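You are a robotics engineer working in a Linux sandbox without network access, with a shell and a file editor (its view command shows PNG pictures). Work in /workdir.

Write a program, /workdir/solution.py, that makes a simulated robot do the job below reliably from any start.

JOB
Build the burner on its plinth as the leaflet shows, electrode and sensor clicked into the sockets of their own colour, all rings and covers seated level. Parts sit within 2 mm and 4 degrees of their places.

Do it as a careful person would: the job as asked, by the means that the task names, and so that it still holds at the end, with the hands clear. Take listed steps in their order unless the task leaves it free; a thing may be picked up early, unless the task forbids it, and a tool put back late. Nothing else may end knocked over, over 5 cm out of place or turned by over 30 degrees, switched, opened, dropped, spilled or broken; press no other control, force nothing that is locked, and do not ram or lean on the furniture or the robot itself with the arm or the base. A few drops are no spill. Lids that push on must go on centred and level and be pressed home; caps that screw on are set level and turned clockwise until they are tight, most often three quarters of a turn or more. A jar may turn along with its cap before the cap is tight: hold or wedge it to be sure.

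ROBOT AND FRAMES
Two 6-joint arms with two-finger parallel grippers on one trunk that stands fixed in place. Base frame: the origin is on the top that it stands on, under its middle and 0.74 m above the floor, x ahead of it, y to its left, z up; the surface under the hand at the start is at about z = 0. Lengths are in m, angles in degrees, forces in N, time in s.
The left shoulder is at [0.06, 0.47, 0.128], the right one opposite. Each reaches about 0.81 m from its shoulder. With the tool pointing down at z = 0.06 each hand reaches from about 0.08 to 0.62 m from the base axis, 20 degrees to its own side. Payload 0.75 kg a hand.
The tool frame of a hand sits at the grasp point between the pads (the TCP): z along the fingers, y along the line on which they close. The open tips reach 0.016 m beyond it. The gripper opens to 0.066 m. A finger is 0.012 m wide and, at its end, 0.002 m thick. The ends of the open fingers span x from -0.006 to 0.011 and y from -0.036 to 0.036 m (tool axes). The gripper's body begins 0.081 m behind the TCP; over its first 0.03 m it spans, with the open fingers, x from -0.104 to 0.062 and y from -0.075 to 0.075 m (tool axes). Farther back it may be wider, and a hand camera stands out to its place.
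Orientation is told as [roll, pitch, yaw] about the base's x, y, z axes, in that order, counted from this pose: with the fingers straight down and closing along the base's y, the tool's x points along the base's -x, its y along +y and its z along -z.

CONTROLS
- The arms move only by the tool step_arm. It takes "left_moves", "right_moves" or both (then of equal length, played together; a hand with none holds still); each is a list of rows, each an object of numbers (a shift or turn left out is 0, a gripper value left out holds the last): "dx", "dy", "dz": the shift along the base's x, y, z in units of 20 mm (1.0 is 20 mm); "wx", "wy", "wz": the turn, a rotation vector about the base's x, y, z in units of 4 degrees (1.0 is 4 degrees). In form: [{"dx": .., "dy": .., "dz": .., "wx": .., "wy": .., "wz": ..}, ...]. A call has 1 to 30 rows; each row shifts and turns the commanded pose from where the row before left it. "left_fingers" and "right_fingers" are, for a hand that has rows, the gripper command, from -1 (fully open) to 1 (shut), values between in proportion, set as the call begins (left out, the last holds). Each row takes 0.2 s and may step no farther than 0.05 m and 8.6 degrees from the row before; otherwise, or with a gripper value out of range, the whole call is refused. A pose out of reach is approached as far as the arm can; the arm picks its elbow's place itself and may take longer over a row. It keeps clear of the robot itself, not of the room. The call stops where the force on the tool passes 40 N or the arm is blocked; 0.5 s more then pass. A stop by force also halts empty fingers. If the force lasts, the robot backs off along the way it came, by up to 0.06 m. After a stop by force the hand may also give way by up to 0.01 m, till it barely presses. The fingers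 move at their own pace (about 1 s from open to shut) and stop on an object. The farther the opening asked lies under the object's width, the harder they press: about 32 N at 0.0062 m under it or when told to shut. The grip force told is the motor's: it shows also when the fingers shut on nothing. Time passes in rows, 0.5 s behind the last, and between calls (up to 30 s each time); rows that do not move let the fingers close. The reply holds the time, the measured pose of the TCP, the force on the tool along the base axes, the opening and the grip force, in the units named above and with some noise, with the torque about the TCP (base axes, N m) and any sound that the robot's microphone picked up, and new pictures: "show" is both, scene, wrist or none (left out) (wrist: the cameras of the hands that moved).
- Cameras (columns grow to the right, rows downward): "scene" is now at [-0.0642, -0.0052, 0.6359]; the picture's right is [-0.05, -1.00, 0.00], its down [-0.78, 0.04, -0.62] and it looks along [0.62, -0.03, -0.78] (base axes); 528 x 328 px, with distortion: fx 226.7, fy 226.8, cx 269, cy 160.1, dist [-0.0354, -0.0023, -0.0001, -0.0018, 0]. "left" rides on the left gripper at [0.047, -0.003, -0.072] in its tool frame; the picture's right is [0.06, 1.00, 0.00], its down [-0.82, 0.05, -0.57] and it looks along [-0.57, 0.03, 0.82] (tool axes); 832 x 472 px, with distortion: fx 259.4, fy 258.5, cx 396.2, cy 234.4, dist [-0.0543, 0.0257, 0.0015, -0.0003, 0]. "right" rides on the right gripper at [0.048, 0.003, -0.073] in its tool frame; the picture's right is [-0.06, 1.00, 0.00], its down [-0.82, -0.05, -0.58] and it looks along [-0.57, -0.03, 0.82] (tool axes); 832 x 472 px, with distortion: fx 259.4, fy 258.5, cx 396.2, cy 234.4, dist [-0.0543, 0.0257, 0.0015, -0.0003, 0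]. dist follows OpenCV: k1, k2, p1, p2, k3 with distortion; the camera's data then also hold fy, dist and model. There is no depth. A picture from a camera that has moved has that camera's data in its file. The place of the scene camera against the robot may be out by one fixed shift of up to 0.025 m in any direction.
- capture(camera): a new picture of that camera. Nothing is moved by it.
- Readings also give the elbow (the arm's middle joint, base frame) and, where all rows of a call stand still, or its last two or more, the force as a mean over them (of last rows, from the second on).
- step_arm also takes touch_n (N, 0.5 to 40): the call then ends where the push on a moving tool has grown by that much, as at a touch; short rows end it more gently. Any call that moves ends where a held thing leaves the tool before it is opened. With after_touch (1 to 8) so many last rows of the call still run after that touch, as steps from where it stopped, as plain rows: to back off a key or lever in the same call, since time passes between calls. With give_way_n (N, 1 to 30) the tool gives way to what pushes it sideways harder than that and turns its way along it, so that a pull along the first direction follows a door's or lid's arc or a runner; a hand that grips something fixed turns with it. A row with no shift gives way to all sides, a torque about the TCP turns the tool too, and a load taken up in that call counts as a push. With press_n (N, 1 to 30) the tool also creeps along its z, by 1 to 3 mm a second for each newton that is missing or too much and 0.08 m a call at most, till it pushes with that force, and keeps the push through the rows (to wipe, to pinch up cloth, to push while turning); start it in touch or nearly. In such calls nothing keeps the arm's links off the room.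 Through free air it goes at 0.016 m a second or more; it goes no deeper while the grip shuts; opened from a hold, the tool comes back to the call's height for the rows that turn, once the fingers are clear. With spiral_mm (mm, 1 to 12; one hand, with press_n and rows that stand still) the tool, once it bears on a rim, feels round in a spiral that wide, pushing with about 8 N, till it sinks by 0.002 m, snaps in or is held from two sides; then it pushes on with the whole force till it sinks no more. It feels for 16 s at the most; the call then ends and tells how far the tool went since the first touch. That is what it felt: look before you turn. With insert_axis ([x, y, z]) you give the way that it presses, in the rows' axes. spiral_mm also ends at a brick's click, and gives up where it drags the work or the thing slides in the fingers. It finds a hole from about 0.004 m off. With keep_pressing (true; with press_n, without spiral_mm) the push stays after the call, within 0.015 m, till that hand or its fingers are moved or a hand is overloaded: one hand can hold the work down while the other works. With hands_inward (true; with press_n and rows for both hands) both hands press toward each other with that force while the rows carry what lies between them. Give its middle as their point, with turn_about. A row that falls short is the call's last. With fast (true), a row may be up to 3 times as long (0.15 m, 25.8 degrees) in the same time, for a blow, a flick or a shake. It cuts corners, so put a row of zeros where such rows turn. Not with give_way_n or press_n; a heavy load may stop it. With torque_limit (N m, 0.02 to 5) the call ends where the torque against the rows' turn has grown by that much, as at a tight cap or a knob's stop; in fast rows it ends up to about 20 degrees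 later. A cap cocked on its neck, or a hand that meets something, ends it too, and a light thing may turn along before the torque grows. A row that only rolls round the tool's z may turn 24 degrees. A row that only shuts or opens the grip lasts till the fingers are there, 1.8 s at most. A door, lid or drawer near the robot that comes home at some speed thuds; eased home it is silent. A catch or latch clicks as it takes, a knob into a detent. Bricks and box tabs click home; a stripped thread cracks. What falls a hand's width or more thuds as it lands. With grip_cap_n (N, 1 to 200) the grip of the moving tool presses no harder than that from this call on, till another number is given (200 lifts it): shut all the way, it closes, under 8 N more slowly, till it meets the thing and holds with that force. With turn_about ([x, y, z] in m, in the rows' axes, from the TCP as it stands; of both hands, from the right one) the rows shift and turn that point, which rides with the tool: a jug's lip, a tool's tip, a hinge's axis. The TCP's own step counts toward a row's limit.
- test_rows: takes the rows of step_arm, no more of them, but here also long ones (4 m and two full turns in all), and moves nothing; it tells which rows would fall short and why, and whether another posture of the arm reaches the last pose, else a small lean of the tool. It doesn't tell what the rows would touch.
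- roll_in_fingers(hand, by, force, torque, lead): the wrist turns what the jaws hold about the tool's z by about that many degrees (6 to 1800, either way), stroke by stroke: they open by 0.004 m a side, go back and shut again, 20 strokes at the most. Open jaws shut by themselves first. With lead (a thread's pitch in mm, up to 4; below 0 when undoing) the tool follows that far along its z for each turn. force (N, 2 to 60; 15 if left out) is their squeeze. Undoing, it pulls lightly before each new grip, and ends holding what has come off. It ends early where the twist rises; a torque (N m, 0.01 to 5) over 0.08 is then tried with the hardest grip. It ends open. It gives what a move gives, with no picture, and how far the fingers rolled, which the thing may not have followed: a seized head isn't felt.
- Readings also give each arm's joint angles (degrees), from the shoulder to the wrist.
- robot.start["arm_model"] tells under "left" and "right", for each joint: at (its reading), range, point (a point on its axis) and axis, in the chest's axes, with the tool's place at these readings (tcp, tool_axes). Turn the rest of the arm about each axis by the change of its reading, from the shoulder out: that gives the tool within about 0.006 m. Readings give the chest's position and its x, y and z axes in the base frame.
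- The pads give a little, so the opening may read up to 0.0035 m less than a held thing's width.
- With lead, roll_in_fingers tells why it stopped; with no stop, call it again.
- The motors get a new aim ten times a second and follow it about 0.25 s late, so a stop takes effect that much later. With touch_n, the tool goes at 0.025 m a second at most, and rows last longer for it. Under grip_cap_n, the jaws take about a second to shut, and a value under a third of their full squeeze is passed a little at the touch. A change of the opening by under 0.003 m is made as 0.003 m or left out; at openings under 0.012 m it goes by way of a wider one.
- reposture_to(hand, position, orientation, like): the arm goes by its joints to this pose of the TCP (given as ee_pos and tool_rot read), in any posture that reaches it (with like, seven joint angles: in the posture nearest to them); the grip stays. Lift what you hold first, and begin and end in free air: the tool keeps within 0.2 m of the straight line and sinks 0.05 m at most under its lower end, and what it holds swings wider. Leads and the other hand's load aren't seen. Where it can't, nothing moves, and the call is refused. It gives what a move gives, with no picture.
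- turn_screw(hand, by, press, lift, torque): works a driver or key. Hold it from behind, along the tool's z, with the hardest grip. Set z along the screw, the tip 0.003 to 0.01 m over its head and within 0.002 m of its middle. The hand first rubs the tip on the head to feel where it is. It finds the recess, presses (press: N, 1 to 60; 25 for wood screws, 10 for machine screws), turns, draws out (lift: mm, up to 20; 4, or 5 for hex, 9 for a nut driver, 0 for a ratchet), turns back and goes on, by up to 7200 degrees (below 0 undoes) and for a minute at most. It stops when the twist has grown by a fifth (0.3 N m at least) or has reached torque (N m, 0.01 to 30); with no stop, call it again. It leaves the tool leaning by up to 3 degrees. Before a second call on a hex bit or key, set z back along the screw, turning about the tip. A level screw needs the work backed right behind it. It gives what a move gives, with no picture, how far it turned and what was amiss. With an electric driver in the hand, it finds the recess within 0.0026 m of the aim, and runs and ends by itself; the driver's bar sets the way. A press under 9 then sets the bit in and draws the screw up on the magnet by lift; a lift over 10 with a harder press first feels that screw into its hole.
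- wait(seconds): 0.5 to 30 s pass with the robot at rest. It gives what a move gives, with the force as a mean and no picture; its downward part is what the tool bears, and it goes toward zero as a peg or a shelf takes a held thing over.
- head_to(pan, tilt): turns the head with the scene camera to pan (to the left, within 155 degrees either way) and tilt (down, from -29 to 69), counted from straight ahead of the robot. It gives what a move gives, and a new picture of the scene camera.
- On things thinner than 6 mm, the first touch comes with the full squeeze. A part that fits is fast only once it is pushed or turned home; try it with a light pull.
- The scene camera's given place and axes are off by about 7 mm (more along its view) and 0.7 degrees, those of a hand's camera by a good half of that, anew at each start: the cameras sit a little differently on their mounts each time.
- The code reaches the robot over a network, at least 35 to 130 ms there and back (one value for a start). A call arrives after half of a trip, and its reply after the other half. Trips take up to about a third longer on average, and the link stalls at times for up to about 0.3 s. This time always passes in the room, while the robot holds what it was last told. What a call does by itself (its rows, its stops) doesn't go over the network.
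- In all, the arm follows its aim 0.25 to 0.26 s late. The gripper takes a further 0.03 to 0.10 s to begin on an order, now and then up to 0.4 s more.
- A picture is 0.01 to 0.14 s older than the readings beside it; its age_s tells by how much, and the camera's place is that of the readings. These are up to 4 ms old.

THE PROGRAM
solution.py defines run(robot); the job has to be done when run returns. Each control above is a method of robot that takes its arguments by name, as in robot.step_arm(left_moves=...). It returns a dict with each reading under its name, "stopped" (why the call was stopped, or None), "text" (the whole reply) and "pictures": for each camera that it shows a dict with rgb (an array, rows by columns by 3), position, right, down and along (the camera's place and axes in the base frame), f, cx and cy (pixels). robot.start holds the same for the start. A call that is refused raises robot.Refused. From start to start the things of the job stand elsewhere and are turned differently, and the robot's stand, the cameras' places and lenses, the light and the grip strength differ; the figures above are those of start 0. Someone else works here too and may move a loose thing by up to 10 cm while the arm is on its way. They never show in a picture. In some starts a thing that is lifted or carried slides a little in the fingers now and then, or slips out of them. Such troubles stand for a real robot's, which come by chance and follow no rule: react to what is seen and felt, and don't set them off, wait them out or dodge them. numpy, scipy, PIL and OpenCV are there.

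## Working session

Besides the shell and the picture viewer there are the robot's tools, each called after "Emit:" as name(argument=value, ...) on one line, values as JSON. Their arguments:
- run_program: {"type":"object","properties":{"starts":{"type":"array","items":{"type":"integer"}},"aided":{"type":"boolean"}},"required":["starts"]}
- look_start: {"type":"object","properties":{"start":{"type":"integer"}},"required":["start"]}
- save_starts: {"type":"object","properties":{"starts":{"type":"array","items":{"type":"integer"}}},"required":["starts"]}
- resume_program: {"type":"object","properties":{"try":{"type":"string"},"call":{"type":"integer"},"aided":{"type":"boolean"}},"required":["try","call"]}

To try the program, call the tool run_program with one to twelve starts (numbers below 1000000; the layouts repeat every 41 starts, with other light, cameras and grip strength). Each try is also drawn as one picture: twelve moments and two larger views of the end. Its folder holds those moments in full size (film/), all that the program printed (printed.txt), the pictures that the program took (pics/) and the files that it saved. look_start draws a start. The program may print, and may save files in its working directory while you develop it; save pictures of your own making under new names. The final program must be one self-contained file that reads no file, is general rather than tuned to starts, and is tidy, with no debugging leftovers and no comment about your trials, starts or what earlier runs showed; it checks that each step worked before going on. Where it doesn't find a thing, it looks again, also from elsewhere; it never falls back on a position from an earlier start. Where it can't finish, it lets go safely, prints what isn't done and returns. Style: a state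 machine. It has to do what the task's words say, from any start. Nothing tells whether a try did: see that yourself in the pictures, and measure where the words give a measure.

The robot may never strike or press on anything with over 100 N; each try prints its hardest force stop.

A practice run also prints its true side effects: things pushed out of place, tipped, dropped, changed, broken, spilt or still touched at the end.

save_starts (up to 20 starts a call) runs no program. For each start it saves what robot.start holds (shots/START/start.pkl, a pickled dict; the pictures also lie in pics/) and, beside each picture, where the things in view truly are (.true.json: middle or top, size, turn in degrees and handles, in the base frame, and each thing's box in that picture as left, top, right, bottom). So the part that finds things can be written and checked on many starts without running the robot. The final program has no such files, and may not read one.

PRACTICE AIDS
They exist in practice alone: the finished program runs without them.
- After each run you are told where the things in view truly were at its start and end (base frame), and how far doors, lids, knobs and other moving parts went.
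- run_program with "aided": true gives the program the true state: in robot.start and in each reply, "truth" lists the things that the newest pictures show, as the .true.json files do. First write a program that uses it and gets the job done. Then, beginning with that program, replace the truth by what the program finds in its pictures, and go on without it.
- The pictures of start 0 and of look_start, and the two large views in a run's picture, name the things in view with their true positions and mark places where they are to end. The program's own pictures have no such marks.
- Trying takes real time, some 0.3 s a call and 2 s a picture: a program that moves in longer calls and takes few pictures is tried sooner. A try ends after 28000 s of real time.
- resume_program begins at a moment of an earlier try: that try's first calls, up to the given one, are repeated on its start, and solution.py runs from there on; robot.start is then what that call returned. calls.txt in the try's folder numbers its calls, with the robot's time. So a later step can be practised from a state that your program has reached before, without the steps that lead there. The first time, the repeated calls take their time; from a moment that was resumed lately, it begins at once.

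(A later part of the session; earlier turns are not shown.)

Emit:
run_program(starts=[49,80,45,52,54,56,59,60,63,65,69,73])

```text
start 49: the program ran to its end; ended at 729 s after 572 calls; force stops 0; side effects: none; picture: runs/023_start49/film.png
truly, at the start (base frame, m): burner plinth middle [0.346, -0.026, 0.023], turned 171.0 degrees; mixing tube middle [0.151, -0.056, 0.017], turned 65.0 degrees; spoked burner head middle [0.41, 0.2, 0.023], turned -50.0 degrees; brass flame ring middle [0.364, 0.39, 0.019], turned -31.0 degrees; black cover ring middle [0.401, -0.265, 0.019], turned 2.0 degrees; small brass crown middle [0.294, -0.44, 0.022], turned -9.0 degrees; small black cover middle [0.253, -0.263, 0.02], turned 136.0 degrees; spark electrode middle [0.435, -0.385, 0.036], turned -90.0 degrees; flame sensor middle [0.375, -0.385, 0.036], turned -90.0 degrees; burner parts board middle [0.34, -0.3, 0.012], turned -90.0 degrees; burner ring board middle [0.34, 0.26, 0.006], turned -90.0 degrees; burner leaflet middle [0.611, -0.014, 0.133], turned -90.0 degrees
truly, at the end (base frame, m): burner plinth middle [0.346, -0.026, 0.023], turned 171.0 degrees; mixing tube middle [0.346, -0.026, 0.05], turned -5.0 degrees; spoked burner head middle [0.346, -0.026, 0.05], turned 172.0 degrees; brass flame ring middle [0.346, -0.026, 0.062], turned -42.0 degrees; black cover ring middle [0.346, -0.027, 0.07], turned 42.0 degrees; small brass crown middle [0.346, -0.027, 0.065], turned 103.0 degrees; small black cover middle [0.346, -0.026, 0.076], turned 121.0 degrees; spark electrode middle [0.378, -0.031, 0.056], turned -55.0 degrees; flame sensor middle [0.341, -0.058, 0.056], turned -48.0 degrees; burner parts board middle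 [0.339, -0.3, 0.012], turned -90.0 degrees; burner ring board middle [0.34, 0.26, 0.006], turned -90.0 degrees; teal t-shirt middle [0.246, -0.648, 0.022], its own corners (two of the hem, then the upper outer ends) [[0.269, -0.698, 0.003], [0.24, -0.644, 0.002], [0.307, -0.615, 0.001], [0.131, -0.692, 0.001]], the middle of its top edge [0.21, -0.603, 0.002], 22% lying open
brass crown: it does not go home
The burner is built.

start 80: the program ran to its end; ended at 765 s after 557 calls; force stops 0; side effects: none; picture: runs/023_start80/film.png
truly, at the start (base frame, m): burner plinth middle [0.306, -0.021, 0.023], turned -91.0 degrees; mixing tube middle [0.157, 0.05, 0.017], turned 11.0 degrees; spoked burner head middle [0.4, 0.225, 0.023], turned -45.0 degrees; brass flame ring middle [0.297, 0.401, 0.019], turned 165.0 degrees; black cover ring middle [0.428, -0.279, 0.019], turned -91.0 degrees; small brass crown middle [0.249, -0.33, 0.022], turned -44.0 degrees; small black cover middle [0.171, -0.223, 0.01], turned -63.0 degrees; spark electrode middle [0.435, -0.385, 0.036], turned -90.0 degrees; flame sensor middle [0.375, -0.385, 0.036], turned -90.0 degrees; burner parts board middle [0.34, -0.3, 0.012], turned -90.0 degrees; burner leaflet middle [0.605, -0.02, 0.133], turned -90.0 degrees; burner ring board middle [0.325, 0.279, 0.006], turned -85.0 degrees
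truly, at the end (base frame, m): burner plinth middle [0.306, -0.021, 0.023], turned -91.0 degrees; mixing tube middle [0.305, -0.021, 0.05], turned 74.0 degrees; spoked burner head middle [0.305, -0.021, 0.05], turned -91.0 degrees; brass flame ring middle [0.305, -0.021, 0.062], turned 134.0 degrees; black cover ring middle [0.305, -0.021, 0.07], turned -47.0 degrees; small brass crown middle [0.305, -0.021, 0.065], turned -24.0 degrees; small black cover middle [0.304, -0.021, 0.076], turned 177.0 degrees; spark electrode middle [0.306, 0.012, 0.056], turned -43.0 degrees; flame sensor middle [0.338, -0.021, 0.056], turned -49.0 degrees; burner parts board middle [0.34, -0.3, 0.012], turned -90.0 degrees; burner ring board middle [0.325, 0.279, 0.006], turned -85.0 degrees; teal t-shirt middle [0.245, -0.648, 0.022], its own corners (two of the hem, then the upper outer ends) [[0.268, -0.699, 0.003], [0.239, -0.644, 0.002], [0.307, -0.616, 0.001], [0.13, -0.692, 0.001]], the middle of its top edge [0.21, -0.603, 0.002], 22% lying open
The burner is built.

start 45: the program ran to its end; ended at 711 s after 532 calls; force stops 0; side effects: none; picture: runs/023_start45/film.png
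truly, at the start (base frame, m): burner plinth middle [0.259, -0.072, 0.023], turned -78.0 degrees; mixing tube middle [0.158, 0.109, 0.017], turned 173.0 degrees; spoked burner head middle [0.371, 0.142, 0.023], turned 0.0 degrees; brass flame ring middle [0.3, 0.275, 0.019], turned -90.0 degrees; black cover ring middle [0.405, -0.29, 0.019], turned -90.0 degrees; small brass crown middle [0.321, -0.471, 0.022], turned -77.0 degrees; small black cover middle [0.263, -0.314, 0.02], turned -147.0 degrees; spark electrode middle [0.435, -0.435, 0.036], turned -90.0 degrees; flame sensor middle [0.375, -0.435, 0.036], turned -90.0 degrees; burner parts board middle [0.34, -0.35, 0.012], turned -90.0 degrees; burner ring board middle [0.34, 0.21, 0.006], turned -90.0 degrees; burner leaflet middle [0.62, -0.12, 0.133], turned -90.0 degrees; teal t-shirt middle [0.245, -0.698, 0.022], its own corners (two of the hem, then the upper outer ends) [[0.268, -0.749, 0.003], [0.239, -0.694, 0.002], [0.307, -0.666, 0.001], [0.13, -0.742, 0.001]], the middle of its top edge [0.21, -0.653, 0.002], 22% lying open
truly, at the end (base frame, m): burner plinth middle [0.259, -0.072, 0.023], turned -78.0 degrees; mixing tube middle [0.259, -0.072, 0.05], turned -130.0 degrees; spoked burner head middle [0.258, -0.072, 0.05], turned -79.0 degrees; brass flame ring middle [0.258, -0.072, 0.062], turned -82.0 degrees; black cover ring middle [0.258, -0.072, 0.07], turned -56.0 degrees; small brass crown middle [0.259, -0.071, 0.065], turned -21.0 degrees; small black cover middle [0.259, -0.071, 0.076], turned -125.0 degrees; spark electrode middle [0.253, -0.04, 0.056], turned -17.0 degrees; flame sensor middle [0.291, -0.065, 0.056], turned -51.0 degrees; burner parts board middle [0.34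, -0.35, 0.012], turned -90.0 degrees; burner ring board middle [0.34, 0.21, 0.006], turned -90.0 degrees; teal t-shirt middle [0.245, -0.698, 0.022], its own corners (two of the hem, then the upper outer ends) [[0.268, -0.749, 0.003], [0.239, -0.694, 0.002], [0.307, -0.666, 0.001], [0.13, -0.742, 0.001]], the middle of its top edge [0.21, -0.653, 0.002], 22% lying open
brass ring: it does not go home
The burner is built.

start 52: the program ran to its end; ended at 805 s after 619 calls; force stops 0; side effects: none; picture: runs/023_start52/film.png
truly, at the start (base frame, m): burner plinth middle [0.218, -0.012, 0.023], turned 174.0 degrees; mixing tube middle [0.15, 0.166, 0.017], turned -126.0 degrees; spoked burner head middle [0.304, 0.202, 0.023], turned -150.0 degrees; brass flame ring middle [0.315, 0.379, 0.019], turned -112.0 degrees; black cover ring middle [0.405, -0.24, 0.019], turned -90.0 degrees; small brass crown middle [0.313, -0.369, 0.022], turned 28.0 degrees; small black cover middle [0.15, -0.258, 0.008], turned 139.0 degrees; spark electrode middle [0.435, -0.385, 0.036], turned -90.0 degrees; flame sensor middle [0.375, -0.385, 0.036], turned -90.0 degrees; burner parts board middle [0.34, -0.3, 0.012], turned -90.0 degrees; burner ring board middle [0.34, 0.26, 0.006], turned -90.0 degrees; burner leaflet middle [0.61, -0.026, 0.133], turned -89.0 degrees; teal t-shirt middle [0.245, -0.648, 0.022], its own corners (two of the hem, then the upper outer ends) [[0.268, -0.699, 0.003], [0.239, -0.644, 0.002], [0.307, -0.616, 0.001], [0.13, -0.692, 0.001]], the middle of its top edge [0.21, -0.603, 0.002], 22% lying open
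truly, at the end (base frame, m): burner plinth middle [0.218, -0.012, 0.023], turned 174.0 degrees; mixing tube middle [0.218, -0.011, 0.05], turned -113.0 degrees; spoked burner head middle [0.218, -0.011, 0.05], turned 174.0 degrees; brass flame ring middle [0.217, -0.011, 0.062], turned -167.0 degrees; black cover ring middle [0.217, -0.011, 0.07], turned -59.0 degrees; small brass crown middle [0.217, -0.012, 0.065], turned 9.0 degrees; small black cover middle [0.217, -0.012, 0.076], turned -132.0 degrees; spark electrode middle [0.25, -0.015, 0.056], turned -83.0 degrees; flame sensor middle [0.215, -0.044, 0.056], turned -35.0 degrees; burner parts board middle [0.34, -0.3, 0.012], turned -90.0 degrees; burner ring board middle [0.34, 0.26, 0.006], turned -90.0 degrees; teal t-shirt middle [0.245, -0.648, 0.022], its own corners (two of the hem, then the upper outer ends) [[0.268, -0.699, 0.003], [0.239, -0.644, 0.002], [0.307, -0.616, 0.001], [0.13, -0.692, 0.001]], the middle of its top edge [0.21, -0.603, 0.002], 22% lying open
flame sensor: it is not on its seat
mixing tube: it does not go home
brass crown: it does not sit well
The burner is built.

start 54: the program ran to its end; ended at 849 s after 671 calls; force stops 0; side effects: none; picture: runs/023_start54/film.png
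truly, at the start (base frame, m): burner plinth middle [0.222, -0.079, 0.023], turned -94.0 degrees; mixing tube middle [0.215, 0.091, 0.029], turned -31.0 degrees; spoked burner head middle [0.383, 0.153, 0.023], turned -55.0 degrees; brass flame ring middle [0.267, 0.348, 0.019], turned -66.0 degrees; black cover ring middle [0.405, -0.29, 0.019], turned -90.0 degrees; small brass crown middle [0.293, -0.365, 0.022], turned 101.0 degrees; small black cover middle [0.195, -0.297, 0.02], turned -124.0 degrees; spark electrode middle [0.435, -0.435, 0.036], turned -90.0 degrees; flame sensor middle [0.375, -0.435, 0.036], turned -90.0 degrees; burner parts board middle [0.34, -0.35, 0.012], turned -90.0 degrees; burner ring board middle [0.318, 0.219, 0.006], turned -95.0 degrees; teal t-shirt middle [0.246, -0.698, 0.022], its own corners (two of the hem, then the upper outer ends) [[0.269, -0.748, 0.003], [0.24, -0.694, 0.002], [0.307, -0.665, 0.001], [0.131, -0.742, 0.001]], the middle of its top edge [0.21, -0.653, 0.002], 22% lying open
truly, at the end (base frame, m): burner plinth middle [0.222, -0.079, 0.023], turned -94.0 degrees; mixing tube middle [0.222, -0.079, 0.05], turned -68.0 degrees; spoked burner head middle [0.221, -0.079, 0.05], turned -95.0 degrees; brass flame ring middle [0.221, -0.08, 0.062], turned -87.0 degrees; black cover ring middle [0.222, -0.08, 0.07], turned -73.0 degrees; small brass crown middle [0.222, -0.079, 0.065], turned 128.0 degrees; small black cover middle [0.222, -0.078, 0.076], turned -127.0 degrees; spark electrode middle [0.224, -0.047, 0.056], turned -28.0 degrees; flame sensor middle [0.254, -0.082, 0.056], turned -47.0 degrees; burner parts board middle [0.34, -0.35, 0.012], turned -90.0 degrees; burner ring board middle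 [0.318, 0.219, 0.006], turned -95.0 degrees; teal t-shirt middle [0.246, -0.698, 0.022], its own corners (two of the hem, then the upper outer ends) [[0.269, -0.748, 0.003], [0.24, -0.694, 0.002], [0.307, -0.665, 0.001], [0.131, -0.742, 0.001]], the middle of its top edge [0.21, -0.653, 0.002], 22% lying open
mixing tube: the fingers do not get round it
black ring: it does not sit well
The burner is built.

start 56: the program ran to its end; ended at 1124 s after 805 calls; force stops 0; side effects: none; picture: runs/023_start56/film.png
truly, at the start (base frame, m): burner plinth middle [0.317, -0.015, 0.023], turned 9.0 degrees; mixing tube middle [0.154, 0.097, 0.017], turned -15.0 degrees; spoked burner head middle [0.452, 0.299, 0.023], turned 94.0 degrees; brass flame ring middle [0.302, 0.367, 0.019], turned -86.0 degrees; black cover ring middle [0.405, -0.24, 0.019], turned -90.0 degrees; small brass crown middle [0.254, -0.441, 0.022], turned 63.0 degrees; small black cover middle [0.284, -0.275, 0.02], turned -164.0 degrees; spark electrode middle [0.435, -0.385, 0.036], turned -90.0 degrees; flame sensor middle [0.375, -0.385, 0.036], turned -90.0 degrees; burner parts board middle [0.34, -0.3, 0.012], turned -90.0 degrees; burner ring board middle [0.34, 0.26, 0.006], turned -90.0 degrees; burner leaflet middle [0.615, -0.01, 0.133], turned -89.0 degrees
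truly, at the end (base frame, m): burner plinth middle [0.317, -0.015, 0.023], turned 9.0 degrees; mixing tube middle [0.317, -0.015, 0.05], turned -137.0 degrees; spoked burner head middle [0.317, -0.015, 0.05], turned 8.0 degrees; brass flame ring middle [0.317, -0.015, 0.062], turned -115.0 degrees; black cover ring middle [0.317, -0.015, 0.07], turned -55.0 degrees; small brass crown middle [0.317, -0.014, 0.065], turned 118.0 degrees; small black cover middle [0.317, -0.015, 0.076], turned -116.0 degrees; spark electrode middle [0.285, -0.02, 0.056], turned -39.0 degrees; flame sensor middle [0.312, 0.017, 0.056], turned -43.0 degrees; burner parts board middle [0.34, -0.3, 0.012], turned -90.0 degrees; burner ring board middle [0.34, 0.26, 0.006], turned -90.0 degrees; teal t-shirt middle [0.246, -0.648, 0.022], its own corners (two of the hem, then the upper outer ends) [[0.269, -0.698, 0.003], [0.24, -0.644, 0.002], [0.307, -0.615, 0.001], [0.131, -0.692, 0.001]], the middle of its top edge [0.21, -0.603, 0.002], 22% lying open
flame sensor: the fingers do not get round it
brass ring: it is not where it was seen
brass ring: it is not where it was seen
brass ring: it is not where it was seen
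brass ring: it is not where it was seen
black cover: it was moved
black cover: it does not sit well
The burner is built.

start 59: the program ran to its end; ended at 1032 s after 729 calls; force stops 0; side effects: none; picture: runs/023_start59/film.png
truly, at the start (base frame, m): burner plinth middle [0.3, -0.02, 0.023], turned -90.0 degrees; mixing tube middle [0.216, 0.149, 0.029], turned -2.0 degrees; spoked burner head middle [0.413, 0.224, 0.023], turned -8.0 degrees; brass flame ring middle [0.288, 0.407, 0.018], turned 82.0 degrees; black cover ring middle [0.383, -0.229, 0.019], turned -54.0 degrees; small brass crown middle [0.47, -0.458, 0.016], turned 151.0 degrees; small black cover middle [0.175, -0.22, 0.014], turned -172.0 degrees; spark electrode middle [0.435, -0.385, 0.036], turned -90.0 degrees; flame sensor middle [0.375, -0.385, 0.036], turned -90.0 degrees; burner parts board middle [0.34, -0.3, 0.012], turned -90.0 degrees; burner ring board middle [0.34, 0.26, 0.006], turned -90.0 degrees; burner leaflet middle [0.605, -0.02, 0.133], turned -90.0 degrees; teal t-shirt middle [0.246, -0.648, 0.022], its own corners (two of the hem, then the upper outer ends) [[0.269, -0.698, 0.003], [0.24, -0.644, 0.002], [0.307, -0.615, 0.001], [0.131, -0.692, 0.001]], the middle of its top edge [0.21, -0.603, 0.002], 22% lying open
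truly, at the end (base frame, m): burner plinth middle [0.3, -0.02, 0.023], turned -90.0 degrees; mixing tube middle [0.3, -0.02, 0.05], turned 17.0 degrees; spoked burner head middle [0.3, -0.02, 0.05], turned -91.0 degrees; brass flame ring middle [0.299, -0.021, 0.062], turned 2.0 degrees; black cover ring middle [0.3, -0.021, 0.07], turned -50.0 degrees; small brass crown middle [0.299, -0.02, 0.065], turned -58.0 degrees; small black cover middle [0.299, -0.02, 0.076], turned 78.0 degrees; spark electrode middle [0.3, 0.012, 0.056], turned -37.0 degrees; flame sensor middle [0.332, -0.02, 0.056], turned -54.0 degrees; burner parts board middle [0.339, -0.3, 0.012], turned -90.0 degrees; burner ring board middle [0.34, 0.26, 0.006], turned -90.0 degrees; teal t-shirt middle [0.246, -0.648, 0.022], its own corners (two of the hem, then the upper outer ends) [[0.269, -0.698, 0.003], [0.24, -0.644, 0.002], [0.307, -0.615, 0.001], [0.131, -0.692, 0.001]], the middle of its top edge [0.21, -0.603, 0.002], 22% lying open
mixing tube: it is not where it was seen
black ring: the arm was stopped on its way
black cover: the arm was stopped on its way
black cover: the arm was stopped on its way
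black cover: the arm was stopped on its way
black cover: the arm was stopped on its way
black cover: the arm was stopped on its way
black cover: it does not sit well
The burner is built.

start 60: the program ran to its end; ended at 715 s after 552 calls; force stops 0; side effects: none; picture: runs/023_start60/film.png
truly, at the start (base frame, m): burner plinth middle [0.3, -0.02, 0.023], turned -90.0 degrees; mixing tube middle [0.171, 0.083, 0.017], turned -179.0 degrees; spoked burner head middle [0.41, 0.2, 0.023], turned -50.0 degrees; brass flame ring middle [0.267, 0.379, 0.019], turned -114.0 degrees; black cover ring middle [0.392, -0.221, 0.019], turned -110.0 degrees; small brass crown middle [0.18, -0.359, 0.019], turned 115.0 degrees; small black cover middle [0.237, -0.269, 0.02], turned 27.0 degrees; spark electrode middle [0.435, -0.385, 0.036], turned -90.0 degrees; flame sensor middle [0.375, -0.385, 0.036], turned -90.0 degrees; burner ring board middle [0.34, 0.26, 0.006], turned -90.0 degrees; burner leaflet middle [0.62, 0.0, 0.133], turned -90.0 degrees; burner parts board middle [0.34, -0.3, 0.012], turned -90.0 degrees
truly, at the end (base frame, m): burner plinth middle [0.299, -0.019, 0.023], turned -90.0 degrees; mixing tube middle [0.299, -0.018, 0.05], turned 125.0 degrees; spoked burner head middle [0.299, -0.018, 0.05], turned -90.0 degrees; brass flame ring middle [0.299, -0.018, 0.062], turned -124.0 degrees; black cover ring middle [0.299, -0.019, 0.07], turned -73.0 degrees; small brass crown middle [0.299, -0.018, 0.065], turned -42.0 degrees; small black cover middle [0.299, -0.018, 0.076], turned -23.0 degrees; spark electrode middle [0.299, 0.014, 0.057], turned -51.0 degrees; flame sensor middle [0.332, -0.018, 0.057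], turned -78.0 degrees; burner parts board middle [0.34, -0.3, 0.012], turned -90.0 degrees; burner ring board middle [0.34, 0.26, 0.006], turned -90.0 degrees; teal t-shirt middle [0.246, -0.648, 0.022], its own corners (two of the hem, then the upper outer ends) [[0.269, -0.698, 0.003], [0.24, -0.644, 0.002], [0.307, -0.615, 0.001], [0.131, -0.692, 0.001]], the middle of its top edge [0.21, -0.603, 0.002], 22% lying open
The burner is built.

start 63: the program ran to its end; ended at 682 s after 513 calls; force stops 0; side effects: none; picture: runs/023_start63/film.png
truly, at the start (base frame, m): burner plinth middle [0.265, -0.021, 0.023], turned -100.0 degrees; mixing tube middle [0.161, 0.157, 0.017], turned -123.0 degrees; spoked burner head middle [0.392, 0.226, 0.023], turned 45.0 degrees; brass flame ring middle [0.348, 0.391, 0.019], turned -7.0 degrees; black cover ring middle [0.375, -0.235, 0.019], turned 171.0 degrees; small brass crown middle [0.233, -0.316, 0.022], turned 85.0 degrees; small black cover middle [0.158, -0.265, 0.008], turned -25.0 degrees; spark electrode middle [0.435, -0.385, 0.036], turned -90.0 degrees; flame sensor middle [0.375, -0.385, 0.036], turned -90.0 degrees; burner parts board middle [0.34, -0.3, 0.012], turned -90.0 degrees; burner ring board middle [0.332, 0.257, 0.006], turned -91.0 degrees; burner leaflet middle [0.62, -0.008, 0.133], turned -89.0 degrees
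truly, at the end (base frame, m): burner plinth middle [0.265, -0.021, 0.023], turned -100.0 degrees; mixing tube middle [0.265, -0.02, 0.05], turned -104.0 degrees; spoked burner head middle [0.265, -0.021, 0.05], turned -100.0 degrees; brass flame ring middle [0.265, -0.02, 0.062], turned -45.0 degrees; black cover ring middle [0.264, -0.021, 0.07], turned -154.0 degrees; small brass crown middle [0.265, -0.021, 0.065], turned 89.0 degrees; small black cover middle [0.265, -0.021, 0.076], turned -5.0 degrees; spark electrode middle [0.271, 0.011, 0.056], turned -35.0 degrees; flame sensor middle [0.297, -0.027, 0.056], turned -49.0 degrees; burner parts board middle [0.34, -0.3, 0.012], turned -90.0 degrees; burner ring board middle [0.332, 0.257, 0.006], turned -91.0 degrees; teal t-shirt middle [0.246, -0.648, 0.022], its own corners (two of the hem, then the upper outer ends) [[0.269, -0.698, 0.003], [0.24, -0.644, 0.002], [0.307, -0.615, 0.001], [0.131, -0.692, 0.001]], the middle of its top edge [0.21, -0.603, 0.002], 22% lying open
setting up: the left arm could not be trued on the plinth
The burner is built.

start 65: the program ran to its end; ended at 761 s after 566 calls; force stops 0; side effects: none; picture: runs/023_start65/film.png
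truly, at the start (base frame, m): burner plinth middle [0.3, -0.07, 0.023], turned -90.0 degrees; mixing tube middle [0.201, 0.091, 0.029], turned 58.0 degrees; spoked burner head middle [0.405, 0.151, 0.023], turned -49.0 degrees; brass flame ring middle [0.291, 0.363, 0.017], turned 81.0 degrees; black cover ring middle [0.393, -0.27, 0.019], turned -58.0 degrees; small brass crown middle [0.31, -0.436, 0.022], turned 50.0 degrees; small black cover middle [0.19, -0.289, 0.02], turned -148.0 degrees; spark electrode middle [0.435, -0.435, 0.036], turned -90.0 degrees; flame sensor middle [0.375, -0.435, 0.036], turned -90.0 degrees; burner parts board middle [0.34, -0.35, 0.012], turned -90.0 degrees; burner ring board middle [0.334, 0.21, 0.006], turned -89.0 degrees; teal t-shirt middle [0.246, -0.698, 0.022], its own corners (two of the hem, then the upper outer ends) [[0.269, -0.748, 0.003], [0.24, -0.694, 0.002], [0.307, -0.665, 0.001], [0.131, -0.742, 0.001]], the middle of its top edge [0.21, -0.653, 0.002], 22% lying open; burner leaflet middle [0.609, -0.019, 0.133], turned -89.0 degrees
truly, at the end (base frame, m): burner plinth middle [0.3, -0.07, 0.023], turned -90.0 degrees; mixing tube middle [0.3, -0.07, 0.05], turned -3.0 degrees; spoked burner head middle [0.3, -0.07, 0.05], turned -90.0 degrees; brass flame ring middle [0.3, -0.07, 0.062], turned -27.0 degrees; black cover ring middle [0.3, -0.07, 0.07], turned -14.0 degrees; small brass crown middle [0.3, -0.07, 0.065], turned 89.0 degrees; small black cover middle [0.3, -0.07, 0.076], turned -153.0 degrees; spark electrode middle [0.3, -0.037, 0.056], turned -19.0 degrees; flame sensor middle [0.333, -0.07, 0.056], turned -48.0 degrees; burner parts board middle [0.34, -0.35, 0.012], turned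 -90.0 degrees; burner ring board middle [0.334, 0.21, 0.006], turned -89.0 degrees; teal t-shirt middle [0.246, -0.698, 0.022], its own corners (two of the hem, then the upper outer ends) [[0.269, -0.748, 0.003], [0.24, -0.694, 0.002], [0.307, -0.665, 0.001], [0.131, -0.742, 0.001]], the middle of its top edge [0.21, -0.653, 0.002], 22% lying open
mixing tube: the fingers do not get round it
The burner is built.

start 69: the program ran to its end; ended at 1223 s after 794 calls; force stops 0; side effects: none; picture: runs/023_start69/film.png
truly, at the start (base frame, m): burner plinth middle [0.3, -0.07, 0.023], turned -90.0 degrees; mixing tube middle [0.164, -0.043, 0.017], turned -5.0 degrees; spoked burner head middle [0.379, 0.132, 0.023], turned 62.0 degrees; brass flame ring middle [0.3, 0.319, 0.019], turned -161.0 degrees; black cover ring middle [0.371, -0.29, 0.019], turned -120.0 degrees; small brass crown middle [0.215, -0.399, 0.022], turned 101.0 degrees; small black cover middle [0.172, -0.292, 0.01], turned 83.0 degrees; spark electrode middle [0.435, -0.435, 0.036], turned -90.0 degrees; flame sensor middle [0.375, -0.435, 0.036], turned -90.0 degrees; burner ring board middle [0.327, 0.209, 0.006], turned -87.0 degrees; burner parts board middle [0.34, -0.35, 0.012], turned -90.0 degrees; teal t-shirt middle [0.246, -0.698, 0.022], its own corners (two of the hem, then the upper outer ends) [[0.269, -0.748, 0.003], [0.24, -0.694, 0.002], [0.307, -0.665, 0.001], [0.131, -0.742, 0.001]], the middle of its top edge [0.21, -0.653, 0.002], 22% lying open
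truly, at the end (base frame, m): burner plinth middle [0.3, -0.07, 0.023], turned -90.0 degrees; mixing tube middle [0.3, -0.07, 0.05], turned -95.0 degrees; spoked burner head middle [0.3, -0.071, 0.05], turned -90.0 degrees; brass flame ring middle [0.3, -0.071, 0.062], turned 120.0 degrees; black cover ring middle [0.299, -0.071, 0.07], turned -88.0 degrees; small brass crown middle [0.299, -0.07, 0.065], turned 122.0 degrees; small black cover middle [0.299, -0.07, 0.076], turned -27.0 degrees; spark electrode middle [0.3, -0.037, 0.056], turned -10.0 degrees; flame sensor middle [0.333, -0.07, 0.056], turned -43.0 degrees; burner parts board middle [0.34, -0.35, 0.012], turned -90.0 degrees; burner ring board middle [0.327, 0.209, 0.006], turned -87.0 degrees; teal t-shirt middle [0.246, -0.698, 0.022], its own corners (two of the hem, then the upper outer ends) [[0.269, -0.748, 0.003], [0.24, -0.694, 0.002], [0.307, -0.665, 0.001], [0.131, -0.742, 0.001]], the middle of its top edge [0.21, -0.653, 0.002], 22% lying open
flame sensor: it was moved
flame sensor: it was moved
flame sensor: it was moved
flame sensor: it was moved
flame sensor: it was moved
flame sensor: it was moved
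flame sensor: it was moved
The burner is built.

start 73: the program ran to its end; ended at 785 s after 601 calls; force stops 0; side effects: none; picture: runs/023_start73/film.png
truly, at the start (base frame, m): burner plinth middle [0.305, -0.015, 0.023], turned -92.0 degrees; mixing tube middle [0.216, 0.162, 0.029], turned 20.0 degrees; spoked burner head middle [0.455, 0.31, 0.023], turned 175.0 degrees; brass flame ring middle [0.27, 0.334, 0.019], turned 1.0 degrees; black cover ring middle [0.341, -0.244, 0.019], turned -13.0 degrees; small brass crown middle [0.325, -0.475, 0.01], turned 29.0 degrees; small black cover middle [0.156, -0.272, 0.008], turned 82.0 degrees; spark electrode middle [0.435, -0.385, 0.036], turned -90.0 degrees; flame sensor middle [0.375, -0.385, 0.036], turned -90.0 degrees; burner parts board middle [0.34, -0.3, 0.012], turned -90.0 degrees; burner ring board middle [0.34, 0.26, 0.006], turned -90.0 degrees; burner leaflet middle [0.609, -0.039, 0.133], turned -90.0 degrees
truly, at the end (base frame, m): burner plinth middle [0.305, -0.015, 0.023], turned -92.0 degrees; mixing tube middle [0.304, -0.015, 0.05], turned 20.0 degrees; spoked burner head middle [0.305, -0.015, 0.05], turned -92.0 degrees; brass flame ring middle [0.305, -0.015, 0.062], turned -48.0 degrees; black cover ring middle [0.305, -0.015, 0.07], turned -17.0 degrees; small brass crown middle [0.305, -0.015, 0.065], turned 34.0 degrees; small black cover middle [0.304, -0.014, 0.076], turned 116.0 degrees; spark electrode middle [0.306, 0.017, 0.056], turned -54.0 degrees; flame sensor middle [0.337, -0.016, 0.056], turned -49.0 degrees; burner parts board middle [0.34, -0.3, 0.012], turned -90.0 degrees; burner ring board middle [0.34, 0.26, 0.006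], turned -90.0 degrees; teal t-shirt middle [0.245, -0.648, 0.022], its own corners (two of the hem, then the upper outer ends) [[0.268, -0.699, 0.003], [0.239, -0.644, 0.002], [0.307, -0.616, 0.001], [0.13, -0.692, 0.001]], the middle of its top edge [0.21, -0.603, 0.002], 22% lying open
spark electrode: it does not go home
spoked head: it does not go home
brass ring: it does not go home
The burner is built.
```

```bash
cd /workdir; ls; cp -r src src_v23; wc -l src/*.py; cat build.py
```

```text
an1.py
an2.py
an3.py
an4.py
an5.py
an6.py
an7.py
an8.py
an9.py
armx.py
ba.py
base.py
build.py
c_parts_old.py
cal
cal35.pkl
dv.py
ed.py
ex1.py
ex10.py
ex11.py
ex12.py
ex13.py
ex2.py
ex3.py
ex4.py
ex5.py
ex6.py
ex7.py
ex8.py
ex9.py
fing.pkl
g_c.py
g_f.py
g_f2.py
g_p.py
g_pl.py
g_pl2.py
geo.py
harness.py
kin.py
lg.py
mon.txt
mont.py
nt.sh
o1.txt
o2.txt
p1.py
p2.py
p3.py
pics
pl.pkl
pl2.pkl
plot.py
runs
sh.py
shots
solution.py
src
src_v15
src_v18
src_v20
st.py
start0
survey.py
t1.py
t10.py
t11.py
t12.py
t13.py
t14.py
t15.py
t16.py
t17.py
t18.py
t19.py
t2.py
t20.py
t21.py
t22.py
t23.py
t24.py
t25.py
t26.py
t27.py
t28.py
t3.py
t4.py
t5.py
t6.py
t7.py
t8.py
t9.py
tile.py
v
   90 src/a_math.py
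   94 src/b_shape.py
   58 src/c_parts.py
  247 src/d_view.py
  306 src/e_arm.py
  169 src/f_bench.py
   95 src/g_part.py
  152 src/h_table.py
  105 src/i_plan.py
  386 src/j_job.py
 1702 total
# build.py dev [extra.py] [run call] | final
import sys,glob,re
src=''.join(open(f).read() for f in sorted(glob.glob('/workdir/src/*.py')))
if sys.argv[1]=='final':
    src=''.join(l for l in src.splitlines(True) if not l.strip().startswith('trace'))
    assert 'trace' not in src
else:
    a=sys.argv[2:]
    if a and a[0].endswith('.py'): src+='\n'+open(a.pop(0)).read()
    src+='\nRESUME = %r\n'%((glob.glob(f'/workdir/runs/{a[0]}*')[0]+'/log.pkl',int(a[1])) if a else None,)
    src+=open('/workdir/harness.py').read()
compile(src,'solution.py','exec');open('/workdir/solution.py','w').write(src);print(len(src.splitlines()),'lines')
```

```bash
cd /workdir; cat src/j_job.py
```

```text
# ---------------------------------------------------------------- the job

class Hold:
    """A part in a hand: its frame in the tool's, as last measured, and as it was taken or has slid since."""

    def __init__(self, arm, part, grip):
        self.arm, self.part, self.taken_from = arm, part, part.frame
        pad = pose(PAD)
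        miss = gap(inverse(arm.tool()) @ part.frame @ grip @ pad, pad)
        not_centred_by_fingers = miss * (1, 0, 1, 0, 1, 0)
        self.frame = self.gripped = nudged(pad, not_centred_by_fingers) @ inverse(grip @ pad)

    def holds(self):
        return -4 * MM < self.arm.opening - self.part.width < 3 * MM

    def check(self):
        if not self.holds():
            raise Trouble('it is not between the fingers')

    def place(self):
        return self.arm.tool() @ self.frame

    def tool_for(self, frame):
        return frame @ inverse(self.frame)

    def measure(self, view):
        """Measure how it sits in the fingers; it may have slid, swivelled between them or tipped."""
        self.check()
        views, shape = [view.seen_from(self.arm.tool(view.joints))], self.part.shape
        down, by_wall = -UP @ self.arm.tool()[:3, :3], self.part.grip_point[1] > 0
        spread = [0.6 * MM] * 3 + [2 * DEG] * 3 if by_wall else [0.6 * MM, 0.3 * MM, 0.6 * MM, 0.7 * DEG, 2 * DEG, 0.7 * DEG]
        turns = [(np.cross((0, 1, 0), down) * tip + (0, swivel, 0)) * DEG
                 for tip in (range(-8, 9, 2) if by_wall else [0]) for swivel in range(-15, 16, 3)]
        frames = np.array([pose(PAD + down * slide * MM, turn(turned)) @ pose(-PAD) @ self.gripped
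                           for turned in turns for slide in range(-5, 11)])
        seen, slid = fit(shape, self.gripped, views, spread), best_fit(shape, frames, views, spread)
        trace('hold', round(seen.match, 2), seen.count, fmt(gap(seen.frame, self.gripped)), 'slid', round(slid.match, 2), fmt(gap(slid.frame, self.gripped)))
        if slid.match > seen.match + 0.08:
            seen, self.gripped = slid, slid.frame
        self.frame = seen.frame
        trace_draw(views, shape, seen.frame)


class Job:
    """The state machine: each state is a method that returns the next one, or raises Trouble."""

    MOST_SETBACKS = 10

    def __init__(self, robot):
        self.robot = robot
        self.bench = Bench(robot)
        self.table = Table(self.bench)
        self.calibrated = False
        self.part = self.arm = self.hold = None
        self.plinth = self.seat = None
        self.setbacks = 0

    def run(self):
        state = self.calibrate
        while state:
            trace('==', state.__name__, self.part and self.part.name)
            try:
                state = state()
            except (Trouble, self.robot.Refused) as trouble:
                following = self.once_more(trouble, self.survey if self.calibrated else self.calibrate)
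                state = {self.give_up: self.finish, self.finish: None}.get(state, following)
        missing = [part.name for part in self.table.parts if not part.placed]
        print('Not done: ' + ', '.join(missing) if missing else 'The burner is built.')

    def once_more(self, trouble, state):
        """Count a setback, and go on with that state unless there have been too many."""
        trace('SETBACK', trouble)
        print(f'{self.part.name if self.part else "setting up"}: {trouble}')
        self.setbacks += 1
        return state if self.setbacks <= self.MOST_SETBACKS else self.give_up

    # ---- finding things

    def calibrate(self):
        self.bench.calibrate()
        self.table.assign_sockets()
        self.calibrated = True
        return self.survey

    def survey(self):
        """Find the plinth and, unless a part is in hand, all that is still loose."""
        bench, table = self.bench, self.table
        if self.hold and not self.hold.holds():
            self.hold = None
        if self.hold and self.arm.latched:
            return self.release
        views = []
        for arm in sorted(bench.arms, key=lambda arm: arm is not self.arm):
            bench.park(arm)
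        for arm in bench.arms:
            if not (self.hold and arm is self.arm):
                views += bench.survey(arm, 0.03 * (self.setbacks % 3 - (self.setbacks > 0)))
        table.find_plinth(views)
        if self.hold:
            return self.bring
        table.find_fixtures(views)
        table.search_all(views)
        return self.choose

    def choose(self):
        part = self.part = self.table.next_part()
        if part is None:
            return self.finish
        if part.frame is None:
            part.not_at.clear()
            raise Trouble('it was not found')
        self.arm = plan_grasps(self.table, part)[0][0]
        self.plinth, self.seat = self.bench.plinth, pose(part.seat)
        on_seat = np.linalg.norm(self.offset(part.frame)[:3]) < 4 * MM
        return self.verify if on_seat else self.inspect

    def inspect(self):
        """Measure from close by how the part lies."""
        part, table = self.part, self.table
        place = part.middle()
        part.not_at.append(place)
        views = table.cluttered(self.bench.look_round(self.arm, place))
        seen = part.examine(place, table.floors(part, place), views, 9 * MM)
        trace('inspect', round(seen.match, 2), seen.tint, (part.middle(seen.frame) - place) / MM, seen.frame[:3, 3], round(tilt_of(seen.frame) / DEG, 1))
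        trace_draw(views, part.shape, seen.frame)
        if seen.match < 0.33 - 0.015 * self.setbacks:
            raise Trouble('it is not where it was seen')
        part.frame = seen.frame
        part.not_at.pop()
        return self.grasp

    # ---- taking a part

    def backed_off(self, tool):
        """The tool's pose drawn back till the fingers are clear of the part."""
        part = self.part
        return tool @ pose(-UP * (part.shape.height - part.grip_point[2] + 14 * MM))

    def pick_grasp(self, plans):
        """The best of the plans that the robot can get to, trying one arm before the other."""
        for arm in sorted(self.bench.arms, key=lambda arm: arm is not plans[0][0]):
            for _, grip, opening in [plan for plan in plans if plan[0] is arm][:25]:
                self.bench.make_way(arm)
                goal = self.part.frame @ grip
                if arm.allows(shifted(self.backed_off(goal), UP * 0.04), self.backed_off(goal), goal):
                    self.arm = arm
                    return arm, grip, opening
        raise Trouble('it is out of reach')

    def grasp(self):
        part = self.part
        arm, grip, opening = self.pick_grasp(plan_grasps(self.table, part))
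        above = self.backed_off(part.frame @ grip)
        arm.swing(shifted(above, UP * 0.04), **arm.fingers(opening))
        views = [arm.look()]
        arm.glide(above, 6 * MM)
        views = self.table.cluttered(views + [arm.look()])
        seen = part.refine(part.frame, views)
        last = part.confirm(seen.frame, views[1:], [0.3 * MM] * 3 + [0.3 * DEG] * 3, FINE)
        trace('last look', round(seen.match, 2), round(last.match, 2), seen.tint, fmt(gap(seen.frame, part.frame)))
        trace_draw(views, part.shape, seen.frame)
        if seen.match < 0.22 or last.match < 0.1:
            raise Trouble('it was moved')
        part.frame = seen.frame
        self.reach_round(part.frame @ grip, self.backed_off(part.frame @ grip))
        hold = Hold(arm, part, grip)
        arm.latched = False
        arm.grip(0)
        if not hold.holds():
            arm.grip(opening)
            arm.glide(above)
            hold.check()
        self.hold, part.carried = hold, True
        return self.lift

    def reach_round(self, goal, above):
        """Bring the open fingers down round the part; if they end too far off, draw back and aim anew."""
        arm, miss = self.arm, np.zeros(3)
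        for _ in range(4):
            arm.glide(shifted(above, miss), 6 * MM)
            arm.glide(shifted(goal, miss + UP * MM), 5 * MM)
            if arm.tool()[2, 3] < goal[2, 3] + 6 * MM:
                arm.hover(np.eye(4), goal[2, 3])
            error = gap(goal, arm.tool())
            trace('reach', fmt(error))
            if np.linalg.norm(error[:2]) < 2 * MM and abs(error[2]) < 1.8 * MM:
                return
            miss = miss + 0.7 * error[:3].clip(-3 * MM, 3 * MM)
        arm.glide(above, 6 * MM)
        raise Trouble('the fingers do not get round it')

    def lift(self):
        arm = self.arm
        start = arm.tool()
        arm.glide(shifted(start, UP * 0.015), 4 * MM, in_touch=True)
        self.hold.check()
        arm.glide(shifted(start, UP * (self.table.travel_height() - self.part.frame[2, 3])))
        self.hold.measure(arm.look())
        return self.bring

    # ---- setting it in its place

    def target(self, height):
        """The part's pose straight over its seat, with its foot at that height."""
        return self.plinth @ shifted(self.seat, UP * (height - self.seat[2, 3]))

    def offset(self, frame):
        """A pose of the part against its seat, in the plinth's axes."""
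        return gap(inverse(self.plinth) @ frame, self.seat)

    def measure_plinth(self, views, place):
        """Measure the plinth in these pictures, in which the part is at that place."""
        views = [view.behind((self.part.shape, place), (self.table.burner(), self.plinth)) for view in views]
        seen = best_fit(self.table.core(), around(self.plinth, grid(5 * MM, MM)), views, [3 * MM, 3 * MM, MM] + [0.5 * DEG] * 3, 2)
        trace('plinth', round(seen.match, 2), seen.count, fmt(gap(seen.frame, self.plinth)))
        trace_draw(views, self.table.core(), seen.frame, self.seat[:3, 3])
        if seen.match < 0.25:
            raise Trouble('the plinth was moved')
        self.plinth = seen.frame
        self.bench.plinth = level_pose(*seen.frame[:2, 3], 0, yaw_of(seen.frame))

    def look_at_both(self):
        view = self.arm.look()
        self.hold.measure(view.behind((self.table.burner(), self.plinth)))
        self.measure_plinth([view], self.hold.place())

    def bring(self):
        arm, part, hold = self.arm, self.part, self.hold
        self.bench.make_way(arm)
        self.plinth = self.bench.plinth
        for self.seat in plan_seats(self.table, part, arm, hold.frame)[:60:3]:
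            above = hold.tool_for(self.target(self.table.travel_height()))
            if arm.allows(above, hold.tool_for(self.target(part.seat[2]))):
                arm.swing(above)
                part.maybe_on_seat = True
                self.look_at_both()
                return self.align
        raise Trouble('its place is out of reach')

    def steer(self, height):
        self.arm.steer(self.target(height), self.hold.frame, (1.2 if self.part.shape is HEAD else 6) * DEG)

    def align(self):
        """Come down to just over the part's place, and centre it there."""
        arm, part, hold = self.arm, self.part, self.hold
        entering = arm.solve(hold.tool_for(self.target(part.entry)), arm.joints)[0]
        for height in (30 * MM, 17 * MM):
            arm.glide(arm.tool(arm.dipped(hold.frame, part.clear + height, entering)), 6 * MM)
        arm.hover(hold.frame, self.target(part.clear + 6 * MM)[2, 3])
        arm.ease_shoulder()
        self.look_at_both()
        for _ in range(2):
            self.steer(part.entry)
            expected = self.offset(hold.place())
            self.look_at_both()
            if np.linalg.norm((self.offset(hold.place()) - expected)[:2]) < 0.6 * MM:
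                break
        trace('aligned', fmt(self.offset(hold.place())))
        return self.insert

    def insert(self):
        """Lower the part onto its seat, stirring it where it hangs on the way."""
        arm, part, hold = self.arm, self.part, self.hold
        home = self.target(part.seat[2] - 3 * MM)
        if part.shape is HEAD:
            arm.dip(hold.frame, self.target(part.entry - 4 * MM)[2, 3])
            trace('dipped', fmt(self.offset(hold.place())), arm.force)
            arm.glide(hold.tool_for(self.target(part.seat[2])), 2 * MM, in_touch=True)
        for _ in range(3):
            arm.sink(hold.frame, home[2, 3])
            trace('sunk', fmt(self.offset(hold.place())))
            if self.offset(hold.place())[2] < (3.5 if part.shape is PIN else 2.2) * MM:
                return self.release if part.shape is PIN else self.centre
            if not arm.stir():
                break
        return self.withdraw if part.shape is PIN else self.centre

    def is_down(self, offset, slack=0.0):
        return offset[2] < 1.7 * MM + slack and np.hypot(*offset[3:5]) * self.part.shape.radius < 2.5 * MM + slack

    def centre(self):
        """See that the part is down, and centre it within its play."""
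        self.arm.ease_shoulder()
        self.look_at_both()
        offset = self.offset(self.hold.place())
        trace('in', fmt(offset))
        if not self.is_down(offset, MM):
            return self.withdraw
        if self.part.loose and np.hypot(*offset[:2]) > 0.8 * MM:
            self.steer(self.part.seat[2] + offset[2])
        return self.release

    def withdraw(self):
        """The part did not go home: lift it off for another try."""
        arm = self.arm
        arm.relax()
        arm.glide(shifted(arm.tool(), UP * (self.part.clear + 0.02 - self.hold.place()[2, 3])), 4 * MM, in_touch=True)
        self.look_at_both()
        return self.once_more('it does not go home', self.align)

    def let_go(self):
        arm = self.arm
        arm.relax()
        trace('relaxed', fmt(self.offset(self.hold.place())), arm.force)
        arm.grip(Room(self.table, self.part).openings(arm.tool()[None], self.part.width)[0][0])
        trace('let go', fmt(self.offset(self.hold.place())), arm.force)
        self.hold = None
        arm.rise(8 * MM)
        arm.glide(self.backed_off(arm.tool()), 6 * MM)

    def release(self):
        self.part.placed = self.part.shape is PIN and self.arm.latched
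        self.let_go()
        return self.verify

    def verify(self):
        """Measure where the part has come to sit; if that is not good enough, it is taken again."""
        part, seat = self.part, self.plinth @ self.seat
        views = self.bench.look_round(self.arm, part.middle(seat))
        self.measure_plinth(views, seat)
        if not part.placed:
            views = [view.behind((self.table.burner(), self.plinth)) for view in views]
            jolts = around(self.plinth @ self.seat, grid(3 * MM, 1.5 * MM, 3 * MM, 1.5 * MM), grid(6 * DEG, 3 * DEG))
            seen = part.confirm(best_fit(part.shape, jolts, views, [2 * MM] * 3 + [3 * DEG] * 3).frame, views, [MM] * 3 + [DEG] * 3, FINE)
            offset = self.offset(seen.frame)
            level = fit(part.shape, self.plinth @ shifted(self.seat, offset[:3]), views, [MM] * 3 + [0.2 * DEG] * 3)
            aside = np.hypot(*self.offset(level.frame)[:2])
            trace('verify', round(seen.match, 2), seen.tint, fmt(offset), 'level', round(level.match, 2), self.offset(level.frame)[:3] / MM)
            trace_draw(views, part.shape, seen.frame)
            part.frame = seen.frame
            if seen.match < 0.25:
                part.maybe_on_seat = False
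                raise Trouble('it is not on its seat')
            if part.shape is PIN:
                return self.click
            if not self.is_down(offset) or aside > (1.5 + 0.1 * self.setbacks) * MM:
                return self.once_more('it does not sit well', self.grasp)
        part.placed, self.setbacks = True, 0
        return self.choose

    def click(self):
        """Take a pin that stands in its socket by the tip, bear on its shoulder and press till its latch is heard."""
        part = self.part
        arm, grip, opening = self.pick_grasp(plan_presses(self.table, part))
        goal = part.frame @ grip
        arm.swing(shifted(goal, UP * 0.04), **arm.fingers(opening))
        self.reach_round(goal, shifted(goal, UP * 0.02))
        arm.ease_shoulder()
        arm.steer(goal, np.eye(4), 6 * DEG)
        arm.latched = False
        arm.grip(0)
        for _ in range(12):
            if arm.latched or arm.force[2] > 30:
                break
            arm.press(3.5)
            trace('pressed', fmt(gap(arm.tool(), goal)), arm.force)
        part.placed = arm.latched
        arm.relax()
        arm.grip(opening)
        arm.rise(0.02)
        return self.verify if part.placed else self.once_more('it does not click', self.inspect)

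    # ---- ending

    def give_up(self):
        """Put a part that is still in hand back where it was taken."""
        arm, hold = self.arm, self.hold
        if hold and hold.holds():
            self.bench.park(arm)
            for height in (self.table.travel_height(), 0.04, 0.025):
                arm.swing(hold.tool_for(shifted(hold.taken_from, UP * height)))
            arm.hover(hold.frame, hold.taken_from[2, 3] + 0.015)
            arm.steer(shifted(hold.taken_from, UP * 5 * MM), hold.frame, 6 * DEG)
            arm.dip(hold.frame, hold.taken_from[2, 3] - 2 * MM)
            self.let_go()
        return self.finish

    def finish(self):
        for arm in sorted(self.bench.arms, key=lambda arm: arm is not self.arm):
            self.bench.park(arm)


def run(robot):
    Job(robot).run()
```

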